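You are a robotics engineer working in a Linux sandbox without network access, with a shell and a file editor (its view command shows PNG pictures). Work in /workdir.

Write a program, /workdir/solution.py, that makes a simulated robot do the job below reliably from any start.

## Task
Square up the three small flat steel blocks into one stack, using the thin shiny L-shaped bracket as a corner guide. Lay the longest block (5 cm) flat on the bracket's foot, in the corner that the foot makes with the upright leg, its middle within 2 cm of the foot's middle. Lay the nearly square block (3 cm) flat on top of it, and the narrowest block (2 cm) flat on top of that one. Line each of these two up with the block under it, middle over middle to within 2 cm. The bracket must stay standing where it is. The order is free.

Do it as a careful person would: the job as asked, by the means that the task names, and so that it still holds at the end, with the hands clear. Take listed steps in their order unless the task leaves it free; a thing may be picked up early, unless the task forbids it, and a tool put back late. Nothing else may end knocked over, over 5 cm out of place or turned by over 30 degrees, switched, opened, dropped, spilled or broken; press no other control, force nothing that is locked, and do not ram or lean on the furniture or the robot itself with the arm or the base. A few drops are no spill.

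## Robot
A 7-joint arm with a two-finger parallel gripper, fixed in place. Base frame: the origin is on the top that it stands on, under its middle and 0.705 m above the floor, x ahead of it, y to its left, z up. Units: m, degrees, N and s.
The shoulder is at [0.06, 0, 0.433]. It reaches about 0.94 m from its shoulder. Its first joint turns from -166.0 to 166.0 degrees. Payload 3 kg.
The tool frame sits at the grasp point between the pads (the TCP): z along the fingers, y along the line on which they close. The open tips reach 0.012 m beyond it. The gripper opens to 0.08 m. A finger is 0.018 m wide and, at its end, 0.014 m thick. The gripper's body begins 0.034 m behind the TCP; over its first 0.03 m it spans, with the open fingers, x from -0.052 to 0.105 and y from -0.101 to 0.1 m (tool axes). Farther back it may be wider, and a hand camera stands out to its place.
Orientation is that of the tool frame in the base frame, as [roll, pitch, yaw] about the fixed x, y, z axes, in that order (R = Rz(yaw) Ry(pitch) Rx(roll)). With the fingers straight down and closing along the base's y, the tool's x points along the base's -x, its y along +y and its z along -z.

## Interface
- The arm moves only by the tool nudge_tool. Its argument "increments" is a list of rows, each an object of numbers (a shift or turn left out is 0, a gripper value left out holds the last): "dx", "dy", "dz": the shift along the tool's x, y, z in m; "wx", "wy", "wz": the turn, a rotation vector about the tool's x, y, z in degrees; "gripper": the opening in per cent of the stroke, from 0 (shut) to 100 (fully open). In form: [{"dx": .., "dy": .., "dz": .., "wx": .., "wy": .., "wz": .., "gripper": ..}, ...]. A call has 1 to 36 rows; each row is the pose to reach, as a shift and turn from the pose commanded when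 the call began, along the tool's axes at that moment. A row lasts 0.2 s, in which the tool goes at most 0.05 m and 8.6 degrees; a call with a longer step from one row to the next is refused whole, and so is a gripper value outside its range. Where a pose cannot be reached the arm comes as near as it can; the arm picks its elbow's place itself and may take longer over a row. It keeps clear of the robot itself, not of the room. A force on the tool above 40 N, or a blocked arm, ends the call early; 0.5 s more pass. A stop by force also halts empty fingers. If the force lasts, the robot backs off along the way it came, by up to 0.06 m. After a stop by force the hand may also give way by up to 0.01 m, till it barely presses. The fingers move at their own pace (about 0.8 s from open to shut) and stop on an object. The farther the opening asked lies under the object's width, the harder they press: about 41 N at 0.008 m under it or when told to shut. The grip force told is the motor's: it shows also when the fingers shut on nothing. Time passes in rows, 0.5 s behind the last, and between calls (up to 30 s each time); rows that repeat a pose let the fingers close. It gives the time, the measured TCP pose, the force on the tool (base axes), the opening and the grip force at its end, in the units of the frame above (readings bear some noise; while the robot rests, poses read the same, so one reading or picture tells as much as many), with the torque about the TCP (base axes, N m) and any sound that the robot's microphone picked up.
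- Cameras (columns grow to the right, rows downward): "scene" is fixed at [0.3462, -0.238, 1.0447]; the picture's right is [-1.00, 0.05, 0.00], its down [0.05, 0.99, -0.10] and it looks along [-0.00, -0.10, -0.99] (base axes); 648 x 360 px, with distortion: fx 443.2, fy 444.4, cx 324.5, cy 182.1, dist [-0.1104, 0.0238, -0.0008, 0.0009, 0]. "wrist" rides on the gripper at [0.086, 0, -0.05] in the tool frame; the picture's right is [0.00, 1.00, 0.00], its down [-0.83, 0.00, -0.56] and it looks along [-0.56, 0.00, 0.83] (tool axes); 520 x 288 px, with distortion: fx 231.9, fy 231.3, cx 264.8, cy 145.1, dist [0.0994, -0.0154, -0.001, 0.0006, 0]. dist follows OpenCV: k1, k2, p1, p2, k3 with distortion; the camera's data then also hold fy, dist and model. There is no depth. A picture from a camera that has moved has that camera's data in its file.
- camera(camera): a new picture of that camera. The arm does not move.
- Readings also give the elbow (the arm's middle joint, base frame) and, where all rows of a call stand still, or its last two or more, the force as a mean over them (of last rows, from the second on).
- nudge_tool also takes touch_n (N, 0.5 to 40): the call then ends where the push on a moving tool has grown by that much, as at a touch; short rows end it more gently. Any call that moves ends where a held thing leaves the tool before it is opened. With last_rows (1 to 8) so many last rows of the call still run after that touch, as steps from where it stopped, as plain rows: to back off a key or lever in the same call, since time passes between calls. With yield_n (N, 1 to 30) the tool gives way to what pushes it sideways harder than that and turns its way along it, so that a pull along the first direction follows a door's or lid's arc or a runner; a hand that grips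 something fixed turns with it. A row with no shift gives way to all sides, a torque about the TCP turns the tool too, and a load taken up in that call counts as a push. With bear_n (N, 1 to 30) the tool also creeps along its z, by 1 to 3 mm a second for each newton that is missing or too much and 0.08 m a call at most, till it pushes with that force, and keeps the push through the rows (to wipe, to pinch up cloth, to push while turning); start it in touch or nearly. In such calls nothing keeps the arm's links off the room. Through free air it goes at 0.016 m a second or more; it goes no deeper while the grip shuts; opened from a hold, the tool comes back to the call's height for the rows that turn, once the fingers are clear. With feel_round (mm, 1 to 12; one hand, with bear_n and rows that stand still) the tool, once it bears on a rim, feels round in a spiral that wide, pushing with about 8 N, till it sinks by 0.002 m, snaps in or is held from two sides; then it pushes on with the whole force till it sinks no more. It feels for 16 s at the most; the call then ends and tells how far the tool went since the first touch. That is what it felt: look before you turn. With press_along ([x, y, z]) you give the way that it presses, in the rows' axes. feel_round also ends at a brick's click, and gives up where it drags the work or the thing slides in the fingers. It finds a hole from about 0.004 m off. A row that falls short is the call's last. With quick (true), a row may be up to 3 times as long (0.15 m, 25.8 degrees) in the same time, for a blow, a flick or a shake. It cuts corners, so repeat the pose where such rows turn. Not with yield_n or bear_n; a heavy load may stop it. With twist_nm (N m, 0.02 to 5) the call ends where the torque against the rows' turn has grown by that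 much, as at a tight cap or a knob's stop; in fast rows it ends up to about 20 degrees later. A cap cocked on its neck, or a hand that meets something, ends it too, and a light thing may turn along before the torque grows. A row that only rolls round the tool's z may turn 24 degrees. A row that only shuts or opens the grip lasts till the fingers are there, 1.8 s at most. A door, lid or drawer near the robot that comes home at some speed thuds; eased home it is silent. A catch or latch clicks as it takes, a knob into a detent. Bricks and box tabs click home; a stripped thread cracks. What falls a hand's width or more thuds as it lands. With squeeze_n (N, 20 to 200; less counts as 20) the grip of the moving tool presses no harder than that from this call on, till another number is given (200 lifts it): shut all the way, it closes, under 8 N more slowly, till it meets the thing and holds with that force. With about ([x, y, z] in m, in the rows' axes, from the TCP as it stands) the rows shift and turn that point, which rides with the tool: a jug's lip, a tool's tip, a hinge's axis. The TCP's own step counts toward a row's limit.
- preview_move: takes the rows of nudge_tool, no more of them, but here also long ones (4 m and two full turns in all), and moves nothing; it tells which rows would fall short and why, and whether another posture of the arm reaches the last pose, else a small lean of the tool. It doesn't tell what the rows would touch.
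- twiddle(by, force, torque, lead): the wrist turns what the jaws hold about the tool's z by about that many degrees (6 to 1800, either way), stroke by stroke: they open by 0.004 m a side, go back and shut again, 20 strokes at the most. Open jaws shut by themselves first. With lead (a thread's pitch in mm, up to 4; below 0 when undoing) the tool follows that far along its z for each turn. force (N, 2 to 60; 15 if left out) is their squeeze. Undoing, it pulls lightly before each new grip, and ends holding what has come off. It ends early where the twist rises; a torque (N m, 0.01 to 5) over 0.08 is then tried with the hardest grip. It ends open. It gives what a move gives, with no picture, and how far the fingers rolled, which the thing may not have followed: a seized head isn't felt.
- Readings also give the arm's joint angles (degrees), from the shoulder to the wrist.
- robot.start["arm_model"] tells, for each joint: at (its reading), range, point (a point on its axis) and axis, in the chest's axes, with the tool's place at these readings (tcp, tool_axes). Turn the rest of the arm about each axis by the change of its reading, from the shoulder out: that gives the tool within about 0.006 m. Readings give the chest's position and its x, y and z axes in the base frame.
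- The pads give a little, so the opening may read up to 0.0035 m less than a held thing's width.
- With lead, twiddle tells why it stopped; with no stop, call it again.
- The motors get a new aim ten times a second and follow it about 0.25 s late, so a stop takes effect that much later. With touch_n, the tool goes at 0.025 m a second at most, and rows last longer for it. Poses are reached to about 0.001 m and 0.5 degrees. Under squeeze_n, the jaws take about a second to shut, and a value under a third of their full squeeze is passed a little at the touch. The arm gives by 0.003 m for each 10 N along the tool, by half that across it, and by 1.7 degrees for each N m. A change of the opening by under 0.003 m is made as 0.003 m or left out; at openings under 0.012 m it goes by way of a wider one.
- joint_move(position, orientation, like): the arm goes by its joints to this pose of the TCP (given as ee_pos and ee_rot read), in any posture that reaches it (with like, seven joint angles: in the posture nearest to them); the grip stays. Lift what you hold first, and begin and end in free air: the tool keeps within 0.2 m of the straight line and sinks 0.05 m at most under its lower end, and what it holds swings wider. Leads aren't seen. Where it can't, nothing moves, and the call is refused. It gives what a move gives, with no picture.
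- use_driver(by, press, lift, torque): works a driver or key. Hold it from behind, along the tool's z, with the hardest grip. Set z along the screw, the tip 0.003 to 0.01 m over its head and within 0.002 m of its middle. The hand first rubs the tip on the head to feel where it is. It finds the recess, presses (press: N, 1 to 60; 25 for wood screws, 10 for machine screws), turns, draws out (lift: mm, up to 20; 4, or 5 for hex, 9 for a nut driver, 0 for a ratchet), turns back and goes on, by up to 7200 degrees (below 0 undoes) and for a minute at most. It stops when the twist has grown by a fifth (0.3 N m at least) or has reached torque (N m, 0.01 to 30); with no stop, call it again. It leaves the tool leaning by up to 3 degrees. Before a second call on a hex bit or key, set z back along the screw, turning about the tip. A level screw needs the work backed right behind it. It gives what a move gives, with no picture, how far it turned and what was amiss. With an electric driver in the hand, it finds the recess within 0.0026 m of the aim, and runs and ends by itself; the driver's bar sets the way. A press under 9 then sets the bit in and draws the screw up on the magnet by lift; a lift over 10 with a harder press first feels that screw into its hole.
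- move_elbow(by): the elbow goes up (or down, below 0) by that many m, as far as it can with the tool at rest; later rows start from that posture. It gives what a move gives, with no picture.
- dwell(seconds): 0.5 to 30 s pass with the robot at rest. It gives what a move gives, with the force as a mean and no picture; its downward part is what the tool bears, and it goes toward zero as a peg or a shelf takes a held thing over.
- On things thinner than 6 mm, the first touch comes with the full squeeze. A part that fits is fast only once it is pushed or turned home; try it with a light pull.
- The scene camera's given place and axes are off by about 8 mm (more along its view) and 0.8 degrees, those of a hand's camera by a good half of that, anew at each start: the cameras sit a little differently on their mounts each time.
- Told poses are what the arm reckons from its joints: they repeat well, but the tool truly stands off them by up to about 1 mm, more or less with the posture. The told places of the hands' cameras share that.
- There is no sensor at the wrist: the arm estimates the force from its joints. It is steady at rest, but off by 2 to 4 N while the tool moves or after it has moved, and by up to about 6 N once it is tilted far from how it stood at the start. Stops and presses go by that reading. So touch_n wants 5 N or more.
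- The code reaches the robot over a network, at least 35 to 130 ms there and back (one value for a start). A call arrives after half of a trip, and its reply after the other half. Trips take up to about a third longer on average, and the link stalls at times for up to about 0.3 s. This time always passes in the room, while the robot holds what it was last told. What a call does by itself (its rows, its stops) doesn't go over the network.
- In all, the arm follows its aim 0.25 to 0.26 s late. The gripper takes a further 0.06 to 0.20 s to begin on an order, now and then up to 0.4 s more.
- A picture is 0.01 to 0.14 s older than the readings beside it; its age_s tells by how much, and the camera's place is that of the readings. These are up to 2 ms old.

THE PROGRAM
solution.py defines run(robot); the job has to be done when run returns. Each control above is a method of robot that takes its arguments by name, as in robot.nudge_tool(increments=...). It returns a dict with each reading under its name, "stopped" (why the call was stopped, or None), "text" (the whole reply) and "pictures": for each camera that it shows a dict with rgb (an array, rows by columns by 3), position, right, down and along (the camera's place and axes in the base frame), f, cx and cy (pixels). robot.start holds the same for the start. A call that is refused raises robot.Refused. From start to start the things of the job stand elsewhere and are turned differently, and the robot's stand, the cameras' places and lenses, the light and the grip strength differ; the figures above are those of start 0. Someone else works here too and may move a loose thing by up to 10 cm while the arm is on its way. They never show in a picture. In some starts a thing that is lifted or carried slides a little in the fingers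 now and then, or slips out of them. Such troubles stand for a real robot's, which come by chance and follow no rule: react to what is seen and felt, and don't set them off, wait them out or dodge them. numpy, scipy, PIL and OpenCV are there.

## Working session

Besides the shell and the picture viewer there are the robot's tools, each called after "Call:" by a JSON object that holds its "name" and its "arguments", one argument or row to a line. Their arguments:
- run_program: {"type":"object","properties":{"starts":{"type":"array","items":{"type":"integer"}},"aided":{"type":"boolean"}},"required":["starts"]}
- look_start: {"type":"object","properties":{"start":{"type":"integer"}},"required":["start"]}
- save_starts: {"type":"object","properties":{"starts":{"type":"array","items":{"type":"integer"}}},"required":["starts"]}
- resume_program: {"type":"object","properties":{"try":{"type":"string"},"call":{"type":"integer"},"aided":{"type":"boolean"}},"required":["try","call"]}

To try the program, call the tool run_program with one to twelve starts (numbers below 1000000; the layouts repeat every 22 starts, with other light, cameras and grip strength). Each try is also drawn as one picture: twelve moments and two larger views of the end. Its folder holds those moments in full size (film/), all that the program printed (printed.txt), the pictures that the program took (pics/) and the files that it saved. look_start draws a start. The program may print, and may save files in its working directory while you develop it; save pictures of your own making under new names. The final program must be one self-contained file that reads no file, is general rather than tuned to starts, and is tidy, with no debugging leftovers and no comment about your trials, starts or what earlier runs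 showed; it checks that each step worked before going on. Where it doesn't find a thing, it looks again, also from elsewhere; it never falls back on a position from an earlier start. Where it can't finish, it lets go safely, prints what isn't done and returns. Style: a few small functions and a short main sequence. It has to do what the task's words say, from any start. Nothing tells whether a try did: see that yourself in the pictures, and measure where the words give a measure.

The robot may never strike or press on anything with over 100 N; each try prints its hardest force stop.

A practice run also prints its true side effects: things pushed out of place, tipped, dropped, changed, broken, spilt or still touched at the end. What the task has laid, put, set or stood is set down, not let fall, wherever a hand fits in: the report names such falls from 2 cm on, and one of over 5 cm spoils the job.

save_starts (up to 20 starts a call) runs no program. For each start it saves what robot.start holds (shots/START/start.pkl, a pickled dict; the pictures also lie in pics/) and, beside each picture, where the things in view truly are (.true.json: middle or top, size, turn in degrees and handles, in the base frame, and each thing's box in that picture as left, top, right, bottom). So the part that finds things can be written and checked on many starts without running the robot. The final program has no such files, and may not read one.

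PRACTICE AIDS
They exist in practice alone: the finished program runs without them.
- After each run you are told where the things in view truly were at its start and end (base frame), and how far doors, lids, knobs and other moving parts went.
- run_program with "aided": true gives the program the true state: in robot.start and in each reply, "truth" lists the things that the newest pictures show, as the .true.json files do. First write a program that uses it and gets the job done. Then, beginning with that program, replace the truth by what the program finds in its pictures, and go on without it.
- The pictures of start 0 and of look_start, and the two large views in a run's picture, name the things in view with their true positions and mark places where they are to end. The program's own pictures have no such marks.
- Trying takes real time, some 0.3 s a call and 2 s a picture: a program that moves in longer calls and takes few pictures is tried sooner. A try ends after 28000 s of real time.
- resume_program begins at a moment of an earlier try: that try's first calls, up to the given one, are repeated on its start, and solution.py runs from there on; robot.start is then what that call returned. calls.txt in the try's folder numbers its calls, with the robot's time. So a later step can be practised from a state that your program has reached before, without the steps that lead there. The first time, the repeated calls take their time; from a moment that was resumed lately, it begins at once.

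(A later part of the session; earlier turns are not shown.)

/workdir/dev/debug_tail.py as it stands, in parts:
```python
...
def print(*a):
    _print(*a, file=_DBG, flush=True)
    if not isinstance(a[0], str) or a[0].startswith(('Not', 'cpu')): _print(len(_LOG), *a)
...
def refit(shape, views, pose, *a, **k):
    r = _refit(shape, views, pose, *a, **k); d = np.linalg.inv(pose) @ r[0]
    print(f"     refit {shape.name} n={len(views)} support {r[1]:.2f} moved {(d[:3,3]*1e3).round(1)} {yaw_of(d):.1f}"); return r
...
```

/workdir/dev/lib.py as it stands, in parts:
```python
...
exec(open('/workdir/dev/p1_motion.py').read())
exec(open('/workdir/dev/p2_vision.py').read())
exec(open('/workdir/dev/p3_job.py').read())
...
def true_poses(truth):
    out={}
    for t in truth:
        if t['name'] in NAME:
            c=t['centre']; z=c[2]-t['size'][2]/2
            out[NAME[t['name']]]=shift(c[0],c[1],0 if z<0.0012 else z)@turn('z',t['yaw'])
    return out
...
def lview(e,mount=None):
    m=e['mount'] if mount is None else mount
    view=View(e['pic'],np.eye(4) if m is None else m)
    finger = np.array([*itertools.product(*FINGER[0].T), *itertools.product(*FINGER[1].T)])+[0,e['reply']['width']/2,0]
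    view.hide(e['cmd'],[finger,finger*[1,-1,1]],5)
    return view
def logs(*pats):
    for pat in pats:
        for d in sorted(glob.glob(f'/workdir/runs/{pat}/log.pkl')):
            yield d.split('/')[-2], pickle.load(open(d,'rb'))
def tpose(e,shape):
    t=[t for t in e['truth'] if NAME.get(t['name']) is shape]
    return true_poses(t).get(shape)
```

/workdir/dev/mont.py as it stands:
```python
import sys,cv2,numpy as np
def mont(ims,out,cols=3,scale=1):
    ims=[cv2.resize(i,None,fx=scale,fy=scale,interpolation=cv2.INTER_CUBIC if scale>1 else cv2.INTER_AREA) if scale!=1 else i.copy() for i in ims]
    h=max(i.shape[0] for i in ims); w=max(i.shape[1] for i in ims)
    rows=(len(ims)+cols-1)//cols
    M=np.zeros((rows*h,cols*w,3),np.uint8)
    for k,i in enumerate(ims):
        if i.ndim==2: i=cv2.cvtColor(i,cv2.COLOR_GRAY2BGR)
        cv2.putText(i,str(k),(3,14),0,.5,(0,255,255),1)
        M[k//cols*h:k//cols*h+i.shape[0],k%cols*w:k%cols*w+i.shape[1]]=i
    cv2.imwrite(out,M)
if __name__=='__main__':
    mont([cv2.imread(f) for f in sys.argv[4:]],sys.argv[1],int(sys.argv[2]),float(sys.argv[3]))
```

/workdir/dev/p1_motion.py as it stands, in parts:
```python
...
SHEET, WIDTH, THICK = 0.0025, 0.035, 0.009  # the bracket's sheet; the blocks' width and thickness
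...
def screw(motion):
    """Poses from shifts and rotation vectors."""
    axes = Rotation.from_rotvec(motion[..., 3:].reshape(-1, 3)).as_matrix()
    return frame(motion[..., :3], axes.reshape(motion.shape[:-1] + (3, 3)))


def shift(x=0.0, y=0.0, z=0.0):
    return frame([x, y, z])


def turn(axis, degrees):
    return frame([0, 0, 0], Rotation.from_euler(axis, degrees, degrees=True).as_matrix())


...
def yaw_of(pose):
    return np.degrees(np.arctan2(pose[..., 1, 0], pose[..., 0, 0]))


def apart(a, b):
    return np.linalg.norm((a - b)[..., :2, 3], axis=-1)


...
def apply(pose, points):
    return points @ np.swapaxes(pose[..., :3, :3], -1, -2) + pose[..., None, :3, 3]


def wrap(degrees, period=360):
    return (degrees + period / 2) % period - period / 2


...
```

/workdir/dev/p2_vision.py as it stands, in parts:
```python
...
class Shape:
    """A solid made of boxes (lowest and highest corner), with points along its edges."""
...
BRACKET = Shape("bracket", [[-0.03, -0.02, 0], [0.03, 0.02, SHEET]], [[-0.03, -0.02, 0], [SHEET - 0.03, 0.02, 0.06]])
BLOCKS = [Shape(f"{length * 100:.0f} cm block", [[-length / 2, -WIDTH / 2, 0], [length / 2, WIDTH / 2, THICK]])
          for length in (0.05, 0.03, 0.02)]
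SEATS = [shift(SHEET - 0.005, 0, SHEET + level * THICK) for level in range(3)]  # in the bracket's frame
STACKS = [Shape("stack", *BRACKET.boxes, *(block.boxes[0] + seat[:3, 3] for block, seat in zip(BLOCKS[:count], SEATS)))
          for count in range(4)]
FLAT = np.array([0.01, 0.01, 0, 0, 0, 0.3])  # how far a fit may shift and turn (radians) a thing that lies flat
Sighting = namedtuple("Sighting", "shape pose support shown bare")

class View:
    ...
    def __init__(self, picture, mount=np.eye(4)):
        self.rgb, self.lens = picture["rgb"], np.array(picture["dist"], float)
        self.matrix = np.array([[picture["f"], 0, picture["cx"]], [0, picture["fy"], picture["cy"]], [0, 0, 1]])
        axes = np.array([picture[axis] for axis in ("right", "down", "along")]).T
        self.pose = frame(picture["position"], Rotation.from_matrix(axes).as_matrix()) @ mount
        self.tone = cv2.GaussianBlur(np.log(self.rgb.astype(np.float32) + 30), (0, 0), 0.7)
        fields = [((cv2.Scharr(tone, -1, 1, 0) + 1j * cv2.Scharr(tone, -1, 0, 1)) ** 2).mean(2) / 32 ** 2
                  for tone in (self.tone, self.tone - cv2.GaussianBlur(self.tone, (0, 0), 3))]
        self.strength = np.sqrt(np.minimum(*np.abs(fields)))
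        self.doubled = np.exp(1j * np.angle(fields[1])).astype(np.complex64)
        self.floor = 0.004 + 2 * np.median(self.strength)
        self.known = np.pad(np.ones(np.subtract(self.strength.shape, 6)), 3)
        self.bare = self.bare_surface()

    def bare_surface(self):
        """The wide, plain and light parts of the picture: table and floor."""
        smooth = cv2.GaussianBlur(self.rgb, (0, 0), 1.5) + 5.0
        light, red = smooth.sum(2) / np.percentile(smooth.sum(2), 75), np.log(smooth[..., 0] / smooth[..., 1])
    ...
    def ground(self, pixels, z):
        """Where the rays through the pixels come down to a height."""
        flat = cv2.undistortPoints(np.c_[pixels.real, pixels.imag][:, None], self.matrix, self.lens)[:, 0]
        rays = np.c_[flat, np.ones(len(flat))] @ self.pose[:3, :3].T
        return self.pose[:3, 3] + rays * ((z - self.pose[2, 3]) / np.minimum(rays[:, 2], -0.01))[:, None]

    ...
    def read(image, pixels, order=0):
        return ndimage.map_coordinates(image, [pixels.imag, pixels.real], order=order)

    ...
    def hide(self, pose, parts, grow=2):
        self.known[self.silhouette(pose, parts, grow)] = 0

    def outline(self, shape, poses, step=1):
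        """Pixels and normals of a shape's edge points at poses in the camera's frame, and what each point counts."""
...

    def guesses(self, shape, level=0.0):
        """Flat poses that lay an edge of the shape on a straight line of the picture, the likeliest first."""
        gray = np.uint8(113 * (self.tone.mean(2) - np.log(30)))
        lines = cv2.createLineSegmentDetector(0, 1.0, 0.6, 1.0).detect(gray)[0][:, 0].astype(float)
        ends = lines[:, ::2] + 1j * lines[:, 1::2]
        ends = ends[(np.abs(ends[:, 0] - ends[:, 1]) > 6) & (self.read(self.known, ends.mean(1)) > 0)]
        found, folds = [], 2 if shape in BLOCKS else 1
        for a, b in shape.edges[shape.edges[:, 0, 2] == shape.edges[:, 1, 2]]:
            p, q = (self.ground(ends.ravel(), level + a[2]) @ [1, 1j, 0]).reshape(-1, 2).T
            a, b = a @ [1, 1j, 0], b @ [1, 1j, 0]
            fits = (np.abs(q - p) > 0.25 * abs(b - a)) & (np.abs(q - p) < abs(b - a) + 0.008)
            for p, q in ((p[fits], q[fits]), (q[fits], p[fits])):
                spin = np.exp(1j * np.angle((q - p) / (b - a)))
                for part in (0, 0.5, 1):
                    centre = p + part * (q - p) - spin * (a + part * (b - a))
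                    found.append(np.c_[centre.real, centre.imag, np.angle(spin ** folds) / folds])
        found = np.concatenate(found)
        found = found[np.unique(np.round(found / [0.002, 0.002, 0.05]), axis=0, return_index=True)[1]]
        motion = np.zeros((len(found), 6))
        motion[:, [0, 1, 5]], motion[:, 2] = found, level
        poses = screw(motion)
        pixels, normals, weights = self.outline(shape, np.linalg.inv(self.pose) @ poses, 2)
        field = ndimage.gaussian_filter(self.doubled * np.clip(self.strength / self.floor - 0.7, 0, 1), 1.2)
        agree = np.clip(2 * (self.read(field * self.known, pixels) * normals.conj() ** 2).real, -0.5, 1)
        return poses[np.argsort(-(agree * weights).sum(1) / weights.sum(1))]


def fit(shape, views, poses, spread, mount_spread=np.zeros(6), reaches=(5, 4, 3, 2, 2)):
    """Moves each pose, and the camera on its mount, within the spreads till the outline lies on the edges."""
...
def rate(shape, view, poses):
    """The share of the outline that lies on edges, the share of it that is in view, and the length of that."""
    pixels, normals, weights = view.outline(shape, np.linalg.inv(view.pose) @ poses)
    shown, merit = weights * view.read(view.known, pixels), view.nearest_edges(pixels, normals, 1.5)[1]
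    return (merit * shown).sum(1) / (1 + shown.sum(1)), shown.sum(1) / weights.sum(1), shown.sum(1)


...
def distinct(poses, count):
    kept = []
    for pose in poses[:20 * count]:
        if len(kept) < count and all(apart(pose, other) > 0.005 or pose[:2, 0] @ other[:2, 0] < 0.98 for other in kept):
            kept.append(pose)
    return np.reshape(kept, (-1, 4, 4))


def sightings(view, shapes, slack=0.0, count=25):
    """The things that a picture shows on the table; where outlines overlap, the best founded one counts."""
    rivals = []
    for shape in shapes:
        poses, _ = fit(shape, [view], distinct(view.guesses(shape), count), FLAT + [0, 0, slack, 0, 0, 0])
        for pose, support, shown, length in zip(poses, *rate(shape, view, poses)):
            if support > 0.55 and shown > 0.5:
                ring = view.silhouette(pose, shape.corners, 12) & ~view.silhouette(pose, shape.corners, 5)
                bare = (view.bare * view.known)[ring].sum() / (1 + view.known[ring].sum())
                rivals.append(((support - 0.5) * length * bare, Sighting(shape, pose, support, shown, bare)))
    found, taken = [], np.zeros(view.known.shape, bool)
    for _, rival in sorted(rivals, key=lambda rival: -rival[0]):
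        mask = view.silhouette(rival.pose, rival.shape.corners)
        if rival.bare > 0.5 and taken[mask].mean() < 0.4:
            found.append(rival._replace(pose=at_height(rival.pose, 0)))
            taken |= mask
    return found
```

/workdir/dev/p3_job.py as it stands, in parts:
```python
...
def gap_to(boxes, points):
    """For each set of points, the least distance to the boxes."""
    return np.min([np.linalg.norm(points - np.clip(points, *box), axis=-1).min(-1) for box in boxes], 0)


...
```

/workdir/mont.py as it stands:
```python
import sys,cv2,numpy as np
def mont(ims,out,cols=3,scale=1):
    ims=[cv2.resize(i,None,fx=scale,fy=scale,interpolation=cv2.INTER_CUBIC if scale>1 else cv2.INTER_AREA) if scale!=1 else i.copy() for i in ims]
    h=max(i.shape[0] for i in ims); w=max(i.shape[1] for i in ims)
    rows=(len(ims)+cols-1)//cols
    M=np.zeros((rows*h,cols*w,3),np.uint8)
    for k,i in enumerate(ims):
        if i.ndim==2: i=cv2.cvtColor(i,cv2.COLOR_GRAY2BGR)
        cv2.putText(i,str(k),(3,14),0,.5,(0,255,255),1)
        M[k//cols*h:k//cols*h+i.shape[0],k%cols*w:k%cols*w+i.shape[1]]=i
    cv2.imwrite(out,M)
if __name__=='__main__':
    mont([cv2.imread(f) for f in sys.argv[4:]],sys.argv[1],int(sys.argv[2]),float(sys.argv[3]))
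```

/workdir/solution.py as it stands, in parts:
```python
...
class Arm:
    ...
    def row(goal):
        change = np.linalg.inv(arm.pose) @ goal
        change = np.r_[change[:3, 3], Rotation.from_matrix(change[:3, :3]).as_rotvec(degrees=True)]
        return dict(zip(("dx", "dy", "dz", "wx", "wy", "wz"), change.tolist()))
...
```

View /tmp/m.png

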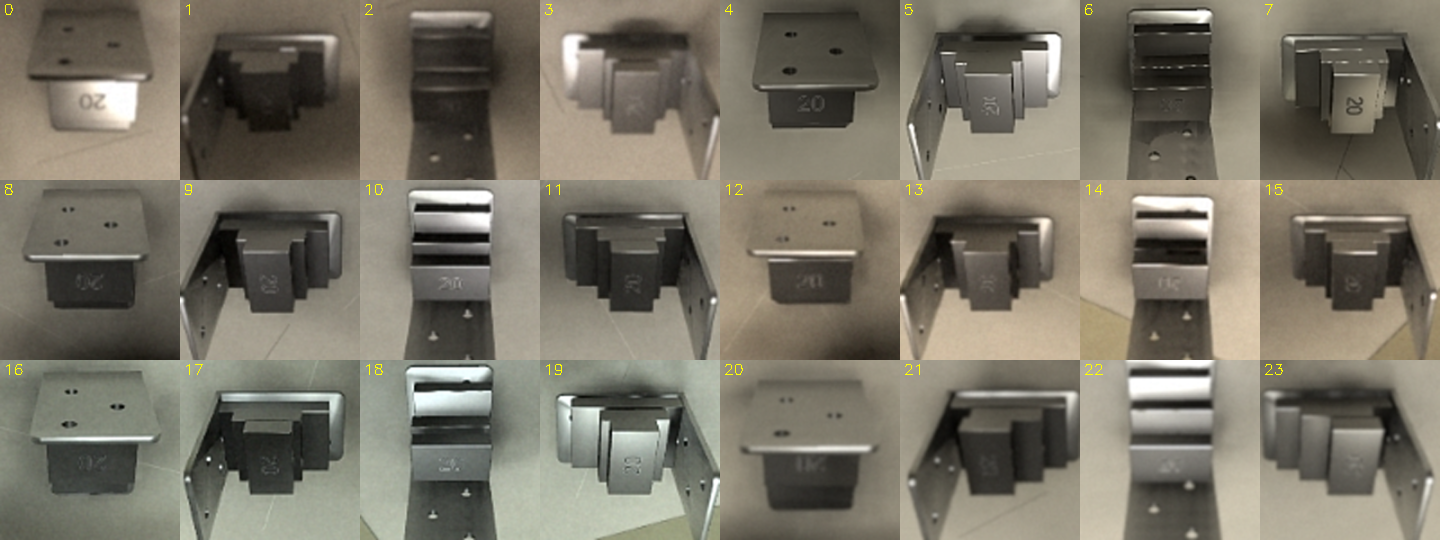

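```bash
cd /workdir/dev; cat > t20.py <<'E'
from lib import *
rows=[]
for d,L in logs(*sys.argv[1:]):
    for i,e in enumerate(L):
        if 'check_load' in e['who'] or 'inspect' in e['who'] or 'review' in e['who']: continue
        if d=='010_start30' and i>30: continue
        v=lview(e); k=e['stacked']; slack=0.004*(e['mount'] is None)
        T=true_poses(e['truth']); found=[]
        if 'bracket' in e['places']: v.hide(e['places']['bracket'],STACKS[k].corners)
        else: found=[s for s in sightings(v,[BRACKET,*BLOCKS],slack) if s.shape is BRACKET]
        for s in found:
            if s.support>.68: v.hide(s.pose,BRACKET.corners)
        found+=sightings(v,BLOCKS[k:],slack)
        for s in found:
            x,y,z=(np.linalg.inv(v.pose)@s.pose)[:3,3]
            t=T.get(s.shape); per=180 if s.shape is not BRACKET else 360
            ok=t is not None and apart(t,s.pose)<(0.018 if slack else 0.006) and abs(wrap(yaw_of(t)-yaw_of(s.pose),per))<10
            near=[o.name for o,p in T.items() if apart(p,s.pose)<0.03]
            rows.append((d,i,s.shape.name,ok,s.support,s.shown,s.bare,np.hypot(x,y)/z,z,near,e['who'][:2]))
pickle.dump(rows,open('rows.pkl','wb'))
E
time python3 t20.py '009_*' '010_*'; cat > t21.py <<'E'
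import pickle,numpy as np
rows=pickle.load(open('rows.pkl','rb'))
f=lambda r:f"{r[0]} {r[1]} {r[2]} sup {r[4]:.2f} shown {r[5]:.2f} bare {r[6]:.2f} cone {r[7]:.2f} depth {r[8]:.2f} {r[9]} {r[10]}"
inner=[r for r in rows if r[7]<.75 and r[8]<.4]
print(len(rows),len(inner),sum(r[3] for r in inner))
print('FALSE'); [print(f(r)) for r in inner if not r[3] and r[4]>.62]
print('weak TRUE'); [print(f(r)) for r in inner if r[3] and (r[4]<.72 or r[5]<.9)]
print('outer false',sum(not r[3] and r[4]>.68 for r in rows if r not in inner),'true',sum(r[3] and r[4]>.68 for r in rows if r not in inner))
[print(f(r)) for r in rows if r not in inner and not r[3] and r[4]>.68 and not r[9] and r[5]>.8]
E
python3 t21.py
```

```text
428 318 238
FALSE
009_start0 1 bracket sup 0.77 shown 0.82 bare 0.89 cone 0.46 depth 0.32 [] ['look_at', 'find']
009_start0 2 2 cm block sup 0.63 shown 1.00 bare 0.54 cone 0.69 depth 0.28 [] ['look_at', 'find']
009_start0 5 2 cm block sup 0.82 shown 0.53 bare 0.81 cone 0.41 depth 0.21 [] ['look_at', 'circle']
009_start0 6 5 cm block sup 0.75 shown 0.67 bare 0.95 cone 0.62 depth 0.26 [] ['look_at', 'circle']
009_start0 10 2 cm block sup 0.77 shown 1.00 bare 0.58 cone 0.66 depth 0.28 [] ['look_at', 'find']
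009_start0 12 5 cm block sup 0.75 shown 0.70 bare 0.96 cone 0.57 depth 0.18 [] ['pick', 'stack']
009_start0 19 5 cm block sup 0.71 shown 0.54 bare 0.88 cone 0.74 depth 0.18 [] ['pick', 'stack']
009_start0 26 2 cm block sup 0.64 shown 1.00 bare 0.52 cone 0.58 depth 0.31 [] ['look_at', 'stack']
009_start9 3 3 cm block sup 0.68 shown 0.60 bare 0.61 cone 0.41 depth 0.28 [] ['look_at', 'circle']
009_start9 8 5 cm block sup 0.74 shown 0.70 bare 0.81 cone 0.65 depth 0.20 [] ['pick', 'stack']
009_start9 9 3 cm block sup 0.83 shown 0.50 bare 0.94 cone 0.74 depth 0.13 [] ['pick', 'stack']
010_start23 2 bracket sup 0.74 shown 0.54 bare 0.63 cone 0.63 depth 0.35 [] ['look_at', 'find']
010_start23 3 5 cm block sup 0.63 shown 1.00 bare 0.83 cone 0.45 depth 0.30 [] ['look_at', 'circle']
010_start23 6 2 cm block sup 0.80 shown 0.53 bare 0.98 cone 0.09 depth 0.21 ['bracket'] ['look_at', 'circle']
010_start24 0 5 cm block sup 0.62 shown 0.59 bare 0.89 cone 0.49 depth 0.37 [] ['look_at', 'find']
010_start24 2 bracket sup 0.69 shown 0.57 bare 1.00 cone 0.50 depth 0.38 [] ['look_at', 'find']
010_start24 3 5 cm block sup 0.81 shown 0.58 bare 0.98 cone 0.22 depth 0.20 ['bracket'] ['look_at', 'circle']
010_start24 6 3 cm block sup 0.91 shown 0.61 bare 0.96 cone 0.11 depth 0.21 ['bracket'] ['look_at', 'circle']
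010_start24 6 2 cm block sup 0.65 shown 0.59 bare 0.82 cone 0.48 depth 0.27 [] ['look_at', 'circle']
010_start24 19 2 cm block sup 0.64 shown 1.00 bare 0.65 cone 0.26 depth 0.23 [] ['pick', 'stack']
010_start25 4 5 cm block sup 0.72 shown 0.50 bare 0.84 cone 0.63 depth 0.35 [] ['look_at', 'circle']
010_start25 5 5 cm block sup 0.75 shown 0.52 bare 0.98 cone 0.22 depth 0.20 ['bracket'] ['look_at', 'circle']
010_start25 6 5 cm block sup 0.69 shown 1.00 bare 0.74 cone 0.74 depth 0.24 [] ['look_at', 'circle']
010_start25 25 2 cm block sup 0.64 shown 0.58 bare 1.00 cone 0.69 depth 0.28 [] ['look_at', 'find']
010_start25 28 2 cm block sup 0.69 shown 1.00 bare 0.55 cone 0.19 depth 0.13 ['3 cm block'] ['pick', 'stack']
010_start27 0 2 cm block sup 0.62 shown 1.00 bare 0.51 cone 0.37 depth 0.29 [] ['look_at', 'find']
010_start27 5 5 cm block sup 0.65 shown 0.61 bare 0.96 cone 0.38 depth 0.21 ['bracket'] ['look_at', 'circle']
010_start27 6 5 cm block sup 0.70 shown 0.61 bare 0.91 cone 0.19 depth 0.21 ['bracket'] ['look_at', 'circle']
010_start27 15 2 cm block sup 0.63 shown 0.75 bare 0.97 cone 0.44 depth 0.23 [] ['look_at', 'stack']
010_start27 16 2 cm block sup 0.64 shown 1.00 bare 0.54 cone 0.29 depth 0.24 [] ['pick', 'stack']
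010_start28 2 3 cm block sup 0.83 shown 0.54 bare 0.98 cone 0.65 depth 0.34 ['5 cm block'] ['look_at', 'circle']
010_start28 3 5 cm block sup 0.75 shown 0.55 bare 0.91 cone 0.63 depth 0.34 [] ['look_at', 'circle']
010_start28 4 5 cm block sup 0.67 shown 0.61 bare 0.97 cone 0.37 depth 0.21 ['bracket'] ['look_at', 'circle']
010_start28 5 5 cm block sup 0.83 shown 0.59 bare 0.95 cone 0.20 depth 0.21 ['bracket'] ['look_at', 'circle']
010_start28 15 3 cm block sup 0.68 shown 0.59 bare 0.74 cone 0.56 depth 0.24 [] ['pick', 'stack']
010_start29 2 bracket sup 0.63 shown 0.99 bare 0.87 cone 0.71 depth 0.24 [] ['look_at', 'find']
010_start29 2 3 cm block sup 0.85 shown 0.69 bare 0.98 cone 0.60 depth 0.35 ['5 cm block'] ['look_at', 'find']
010_start29 6 5 cm block sup 0.74 shown 0.54 bare 0.95 cone 0.35 depth 0.21 ['bracket'] ['look_at', 'circle']
010_start29 8 2 cm block sup 0.63 shown 1.00 bare 0.54 cone 0.47 depth 0.28 [] ['look_at', 'stack']
010_start29 10 3 cm block sup 0.89 shown 0.56 bare 0.96 cone 0.54 depth 0.15 ['5 cm block'] ['pick', 'stack']
010_start30 3 3 cm block sup 0.71 shown 0.67 bare 0.78 cone 0.63 depth 0.33 [] ['look_at', 'circle']
010_start30 4 5 cm block sup 0.68 shown 0.65 bare 0.92 cone 0.40 depth 0.21 ['bracket'] ['look_at', 'circle']
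010_start30 4 5 cm block sup 0.66 shown 0.66 bare 0.59 cone 0.55 depth 0.34 [] ['look_at', 'circle']
010_start30 5 5 cm block sup 0.81 shown 0.51 bare 0.85 cone 0.19 depth 0.21 ['bracket'] ['look_at', 'circle']
010_start30 6 2 cm block sup 0.73 shown 0.69 bare 1.00 cone 0.64 depth 0.24 [] ['look_at', 'stack']
010_start30 8 3 cm block sup 0.85 shown 0.66 bare 0.88 cone 0.47 depth 0.15 ['5 cm block'] ['pick', 'stack']
010_start30 11 5 cm block sup 0.67 shown 0.52 bare 0.94 cone 0.45 depth 0.22 [] ['pick', 'stack']
weak TRUE
009_start0 5 5 cm block sup 0.84 shown 0.67 bare 0.96 cone 0.63 depth 0.16 ['5 cm block'] ['look_at', 'circle']
009_start9 3 2 cm block sup 0.81 shown 0.80 bare 0.81 cone 0.30 depth 0.26 ['2 cm block'] ['look_at', 'circle']
009_start9 4 5 cm block sup 0.86 shown 0.59 bare 0.92 cone 0.57 depth 0.34 ['5 cm block'] ['look_at', 'circle']
009_start9 17 3 cm block sup 0.71 shown 1.00 bare 0.53 cone 0.32 depth 0.14 ['3 cm block'] ['pick', 'stack']
010_start23 1 bracket sup 0.95 shown 0.86 bare 0.85 cone 0.39 depth 0.37 ['bracket'] ['look_at', 'find']
010_start23 4 3 cm block sup 0.64 shown 1.00 bare 0.62 cone 0.55 depth 0.18 ['3 cm block'] ['look_at', 'circle']
010_start24 5 3 cm block sup 0.81 shown 0.52 bare 1.00 cone 0.59 depth 0.34 ['3 cm block'] ['look_at', 'circle']
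010_start24 9 5 cm block sup 0.96 shown 0.78 bare 1.00 cone 0.55 depth 0.12 ['5 cm block'] ['pick', 'stack']
010_start24 21 3 cm block sup 0.72 shown 1.00 bare 1.00 cone 0.05 depth 0.28 ['3 cm block'] ['look_at', 'find']
010_start25 0 bracket sup 0.93 shown 0.85 bare 1.00 cone 0.35 depth 0.33 ['bracket'] ['look_at', 'find']
010_start25 6 5 cm block sup 0.92 shown 0.72 bare 0.98 cone 0.53 depth 0.16 ['5 cm block'] ['look_at', 'circle']
010_start25 24 2 cm block sup 0.95 shown 0.70 bare 1.00 cone 0.64 depth 0.13 ['2 cm block'] ['pick', 'stack']
010_start25 27 2 cm block sup 0.69 shown 1.00 bare 0.92 cone 0.14 depth 0.21 ['2 cm block'] ['pick', 'stack']
010_start26 5 5 cm block sup 0.83 shown 0.57 bare 0.97 cone 0.56 depth 0.26 ['5 cm block'] ['look_at', 'circle']
010_start27 0 5 cm block sup 0.86 shown 0.82 bare 0.98 cone 0.67 depth 0.35 ['5 cm block'] ['look_at', 'find']
010_start28 4 2 cm block sup 0.62 shown 0.82 bare 0.97 cone 0.47 depth 0.28 ['2 cm block'] ['look_at', 'circle']
010_start28 5 3 cm block sup 0.87 shown 0.59 bare 1.00 cone 0.67 depth 0.26 ['3 cm block'] ['look_at', 'circle']
010_start29 1 3 cm block sup 0.78 shown 0.85 bare 0.99 cone 0.68 depth 0.24 ['3 cm block'] ['look_at', 'find']
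010_start29 5 5 cm block sup 0.79 shown 0.63 bare 1.00 cone 0.57 depth 0.34 ['5 cm block'] ['look_at', 'circle']
010_start30 2 5 cm block sup 0.92 shown 0.89 bare 1.00 cone 0.63 depth 0.24 ['5 cm block'] ['look_at', 'circle']
010_start30 3 5 cm block sup 0.89 shown 0.51 bare 0.95 cone 0.51 depth 0.27 ['5 cm block'] ['look_at', 'circle']
010_start30 20 2 cm block sup 0.62 shown 1.00 bare 0.94 cone 0.07 depth 0.27 ['2 cm block'] ['look_at', 'find']
010_start30 24 3 cm block sup 0.69 shown 1.00 bare 0.99 cone 0.12 depth 0.21 ['3 cm block'] ['pick', 'stack']
outer false 25 true 24
009_start0 18 5 cm block sup 0.70 shown 0.95 bare 0.58 cone 0.51 depth 0.41 [] ['look_at', 'stack']
010_start24 5 5 cm block sup 0.70 shown 0.90 bare 0.51 cone 0.91 depth 0.25 [] ['look_at', 'circle']
010_start29 20 2 cm block sup 0.68 shown 1.00 bare 0.53 cone 0.84 depth 0.30 [] ['look_at', 'stack']
real	0m45.586s
user	0m45.321s
sys	0m0.531s
```

```bash
cd /workdir/dev; cat > t22.py <<'E'
from lib import *
TOPS=[Shape('top',[[*b.boxes[0,0,:2],THICK-0.0006],b.boxes[0,1]]) for b in BLOCKS]
res=[]; rng=np.random.default_rng(0)
for d,L in logs('009_*','010_*'):
    for i,e in enumerate(L):
        if e['who'][0]!='pick' or (d=='010_start30' and i>34): continue
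        k=e['stacked']; b=BLOCKS[k]; tp=tpose(e,b); p0=e['places'][b.name]
        v=lview(e); v.hide(e['places']['bracket'],BRACKET.corners[1:]); row=[e['cmd'][2,3]>0.1]
        for shape in (b,TOPS[k]):
            p,s,_=refit(shape,[v],p0,(0.004,0.004))
            g=refit(shape,[v],p0@shift(0.018),(0.004,0.004))[1]
            row+=[s,g,apart(p,tp)*1e3 if tp is not None else 99,abs(wrap(yaw_of(p)-yaw_of(tp),180)) if tp is not None else 99]
        res.append(row)
        if min(row[1],row[5])<.7 or max(row[3],row[7])>2.3: print(d,i,k,np.array(row))
res=np.array(res); res=res[res[:,3]<10]
for m in (1,0):
    r=res[res[:,0]==m]; print(m,len(r)); print(r.mean(0)); print(r.min(0)); print(r.max(0))
E
python3 t22.py
```

```text
009_start0 13 0 [ 0.    0.06  0.01 65.78  4.84  0.06  0.   66.38  4.03]
009_start0 36 2 [0.   0.63 0.27 1.24 0.37 0.73 0.31 1.64 1.48]
010_start24 9 0 [ 0.    0.04  0.   77.85  1.69  0.07  0.   80.51  7.73]
010_start25 9 0 [ 0.    0.    0.   64.97  2.05  0.    0.   64.7   1.56]
010_start25 16 0 [0.   0.9  0.41 0.58 0.07 0.87 0.44 2.43 0.05]
010_start25 28 1 [0.   0.61 0.26 2.29 0.18 0.68 0.24 1.72 1.18]
010_start26 9 0 [0.   0.76 0.35 0.4  0.04 0.81 0.38 2.48 0.11]
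010_start26 41 2 [0.   0.83 0.17 4.49 1.47 0.83 0.05 4.49 1.47]
010_start29 10 0 [ 0.    0.05  0.01 73.24  0.53  0.04  0.   73.89  0.75]
010_start30 8 0 [ 0.    0.01  0.13 63.99  0.81  0.04  0.09 62.48  2.32]
1 48
[1.   0.89 0.32 0.86 0.82 0.89 0.35 0.91 0.84]
[1.   0.73 0.22 0.13 0.02 0.71 0.22 0.15 0.03]
[1.   0.97 0.77 2.1  5.25 0.99 0.81 2.21 3.83]
0 36
[0.   0.85 0.31 0.93 0.43 0.85 0.33 1.06 0.66]
[0.   0.61 0.17 0.17 0.04 0.68 0.05 0.22 0.05]
[0.   0.97 0.5  4.49 1.47 0.99 0.56 4.49 2.86]
```

```bash
cd /workdir/dev; mkdir -p old; cp p1_motion.py p2_vision.py p3_job.py debug_tail.py old/; python3 - <<'E'
s=open('p2_vision.py').read()
s=s.replace('''SEATS = [shift(''','''TOPS = {block: Shape("top face", block.boxes[0] + [[0, 0, THICK - 0.0006], [0, 0, 0]]) for block in BLOCKS}
SEATS = [shift(''')
s=s.replace('''Sighting = namedtuple("Sighting", "shape pose support shown bare")''','''FREE = np.array([0.01, 0.01, 0.01, 0.2, 0.2, 0.3])
Sighting = namedtuple("Sighting", "shape pose trust shown")''')
s=s.replace('''        self.bare = self.bare_surface()
''','''        self.bare = self.bare_surface()
        gray = np.uint8(113 * (self.tone.mean(2) - np.log(30)))
        lines = cv2.createLineSegmentDetector(0, 1.0, 0.6, 1.0).detect(gray)[0]
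        self.lines = np.reshape([] if lines is None else lines, (-1, 2, 2)) @ [1, 1j]
''')
a=s.index('    def guesses'); b=s.index('        pixels, normals, weights = self.outline(shape, np.linalg.inv(self.pose) @ poses, 2)')
s=s[:a]+'''    def guesses(self, shape, rest=np.eye(4)):
        """Poses, level with the resting one, that lay an edge of the shape on a line of the picture, the best first."""
        lines = self.lines[(np.abs(self.lines @ [1, -1]) > 6) & (self.read(self.known, self.lines.mean(1)) > 0)]
        found, folds, edges = [np.zeros((1, 3))], 2 if shape in BLOCKS else 1, apply(rest, shape.edges)
        for a, b in edges[np.isclose(edges[:, 0, 2], edges[:, 1, 2]) & (len(lines) > 0)]:
            p, q = (self.ground(lines.ravel(), a[2]) @ [1, 1j, 0]).reshape(-1, 2).T
            a, b = a @ [1, 1j, 0], b @ [1, 1j, 0]
            fits = (np.abs(q - p) > 0.25 * abs(b - a)) & (np.abs(q - p) < abs(b - a) + 0.008)
            for p, q in ((p[fits], q[fits]), (q[fits], p[fits])):
                spin = np.exp(1j * np.angle((q - p) / (b - a)))
                for part in (0, 0.5, 1):
                    centre = p + part * (q - p) - spin * (a + part * (b - a))
                    found.append(np.c_[centre.real, centre.imag, np.angle(spin ** folds) / folds])
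        found = np.concatenate(found)
        found = found[np.unique(np.round(found / [0.002, 0.002, 0.05]), axis=0, return_index=True)[1]]
        poses = screw(found @ np.eye(6)[[0, 1, 5]]) @ rest
'''+s[b:]
s=s.replace('''Sighting(shape, pose, support, shown, bare)))''','''Sighting(shape, pose, trust, shown)))''')
s=s.replace('''                rivals.append(''','''                trust = support - 0.3 * (1 - bare) - (bare < 0.5)
                rivals.append(''')
s=s.replace("if rival.bare > 0.5 and taken[mask].mean() < 0.4:","if rival.trust > 0.4 and taken[mask].mean() < 0.4:")
s+='''

def locate(block, views, spot, solids):
    """The best founded pose of a block near a spot, however it lies beside or on the solids, and its support."""
    heights = {0, 0.005, *(round(apply(pose, shape.corners[-1])[:, 2].max(), 3) for shape, pose in solids)}
    rests = [shift(z=height) for height in heights if height < 0.04]
    rests += [shift(0, THICK / 2, WIDTH / 2) @ turn("x", 90), shift(-THICK / 2, 0, block.boxes[0, 1, 0]) @ turn("y", 90)]
    starts = [view.guesses(block, rest) for view in views for rest in rests]
    starts = np.concatenate([distinct(poses[apart(poses, shift(*spot)) < 0.09], 5) for poses in starts])
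    poses, _ = fit(block, views, np.r_[starts, [shift(*spot)]], FREE, reaches=(7, 5, 4, 3, 2, 2))
    support, _, length = np.array([rate(block, view, poses) for view in views]).transpose(1, 0, 2)
    support = (support * length).sum(0) / (20 + length.sum(0))
    core = apply(poses, 0.5 * (block.points + [0, 0, THICK / 2]))
    for shape, pose in solids:
        support[gap_to(shape.boxes, apply(np.linalg.inv(pose), core)) == 0] = 0
    support[core[..., 2].min(1) < 0] = 0
    return poses[support.argmax()], support.max()
'''
open('p2_vision.py','w').write(s)
E
cat > t23.py <<'E'
from lib import *
# locate: true block in inspect views, and ghosts
for d,L in logs('009_*','010_start2[3-6]'):
    idx=[i for i,e in enumerate(L) if 'inspect' in e['who']]
    for j in range(0,len(idx),4):
        es=[L[i] for i in idx[j:j+4]]; k=es[0]['stacked']
        views=[lview(e) for e in es]
        br,s,_=refit(STACKS[k+1],views,es[0]['places']['bracket'],(0.004,0.004))
        for v in views: v.hide(br,BRACKET.corners[1:])
        row=[]; t0=time.time()
        for n in range(k,min(3,k+2)):
            solids=[(BRACKET,br)]+[(BLOCKS[m],br@SEATS[m]) for m in range(n if n==k else k+1)]
            p,s=locate(BLOCKS[n],views,br[:2,3],solids); rel=np.linalg.inv(br@SEATS[n])@p@shift(z=THICK/2)
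            row+=[f"{s:.2f} {rel[:3,3]*1e3} tilt {np.degrees(np.arccos(abs(p[2,2]))):.0f}"]
        print(d,k,row,'%.1f'%(time.time()-t0))
E
python3 t23.py
```

```text
009_start0 0 ['0.75 [0.2  0.51 4.43] tilt 1', '0.34 [-8.98 13.15 11.44] tilt 84'] 1.5
009_start0 1 ['0.59 [-2.55 -0.8   4.13] tilt 3', '0.43 [ 4.37 -1.13  4.04] tilt 7'] 1.6
009_start0 2 ['0.57 [-0.46  0.46  4.56] tilt 5'] 0.8
009_start9 0 ['0.78 [ 1.33 -0.89  4.53] tilt 1', '0.50 [-63.76  22.75  -6.58] tilt 11'] 1.4
009_start9 1 ['0.75 [-0.98 -0.02  4.5 ] tilt 3', '0.71 [-63.97  23.96 -15.88] tilt 1'] 1.4
009_start9 2 ['0.67 [ 0.03 -0.73  4.75] tilt 2'] 0.7
010_start23 0 ['0.80 [ 0.95 -0.58  4.31] tilt 1', '0.40 [15.78  0.42  4.17] tilt 2'] 1.6
010_start23 1 ['0.75 [ 0.28 -0.14  4.23] tilt 2', '0.37 [27.82  0.94 -7.65] tilt 86'] 1.5
010_start23 2 ['0.66 [ 0.34 -0.11  4.52] tilt 4'] 0.7
010_start24 0 ['0.76 [ 0.76 -0.21  4.01] tilt 3', '0.31 [ 16.34 -12.05  10.98] tilt 83'] 1.4
010_start24 1 ['0.72 [0.05 0.4  4.22] tilt 2', '0.41 [28.94 -0.32 -5.69] tilt 87'] 1.5
010_start24 2 ['0.64 [2.1  0.55 4.55] tilt 1'] 0.8
010_start25 0 ['0.75 [ 1.37 -1.08  4.57] tilt 0', '0.30 [15.45  3.71  3.82] tilt 7'] 1.2
010_start25 1 ['0.69 [-2.34 -0.06  4.67] tilt 3', '0.47 [ 3.84 -0.67  4.9 ] tilt 3'] 1.3
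010_start25 2 ['0.62 [-0.82 -0.53  5.02] tilt 4'] 0.7
010_start26 0 ['0.79 [0.27 0.7  4.58] tilt 2', '0.31 [ 10.26 -11.25   9.15] tilt 86'] 1.4
010_start26 1 ['0.73 [-0.  -0.3  4.1] tilt 2', '0.48 [5.44 0.   2.61] tilt 2'] 1.4
010_start26 2 ['0.66 [-7.17  0.12  4.45] tilt 7'] 0.7
010_start26 2 ['0.64 [-1.44 -0.01  4.52] tilt 2'] 0.7
```

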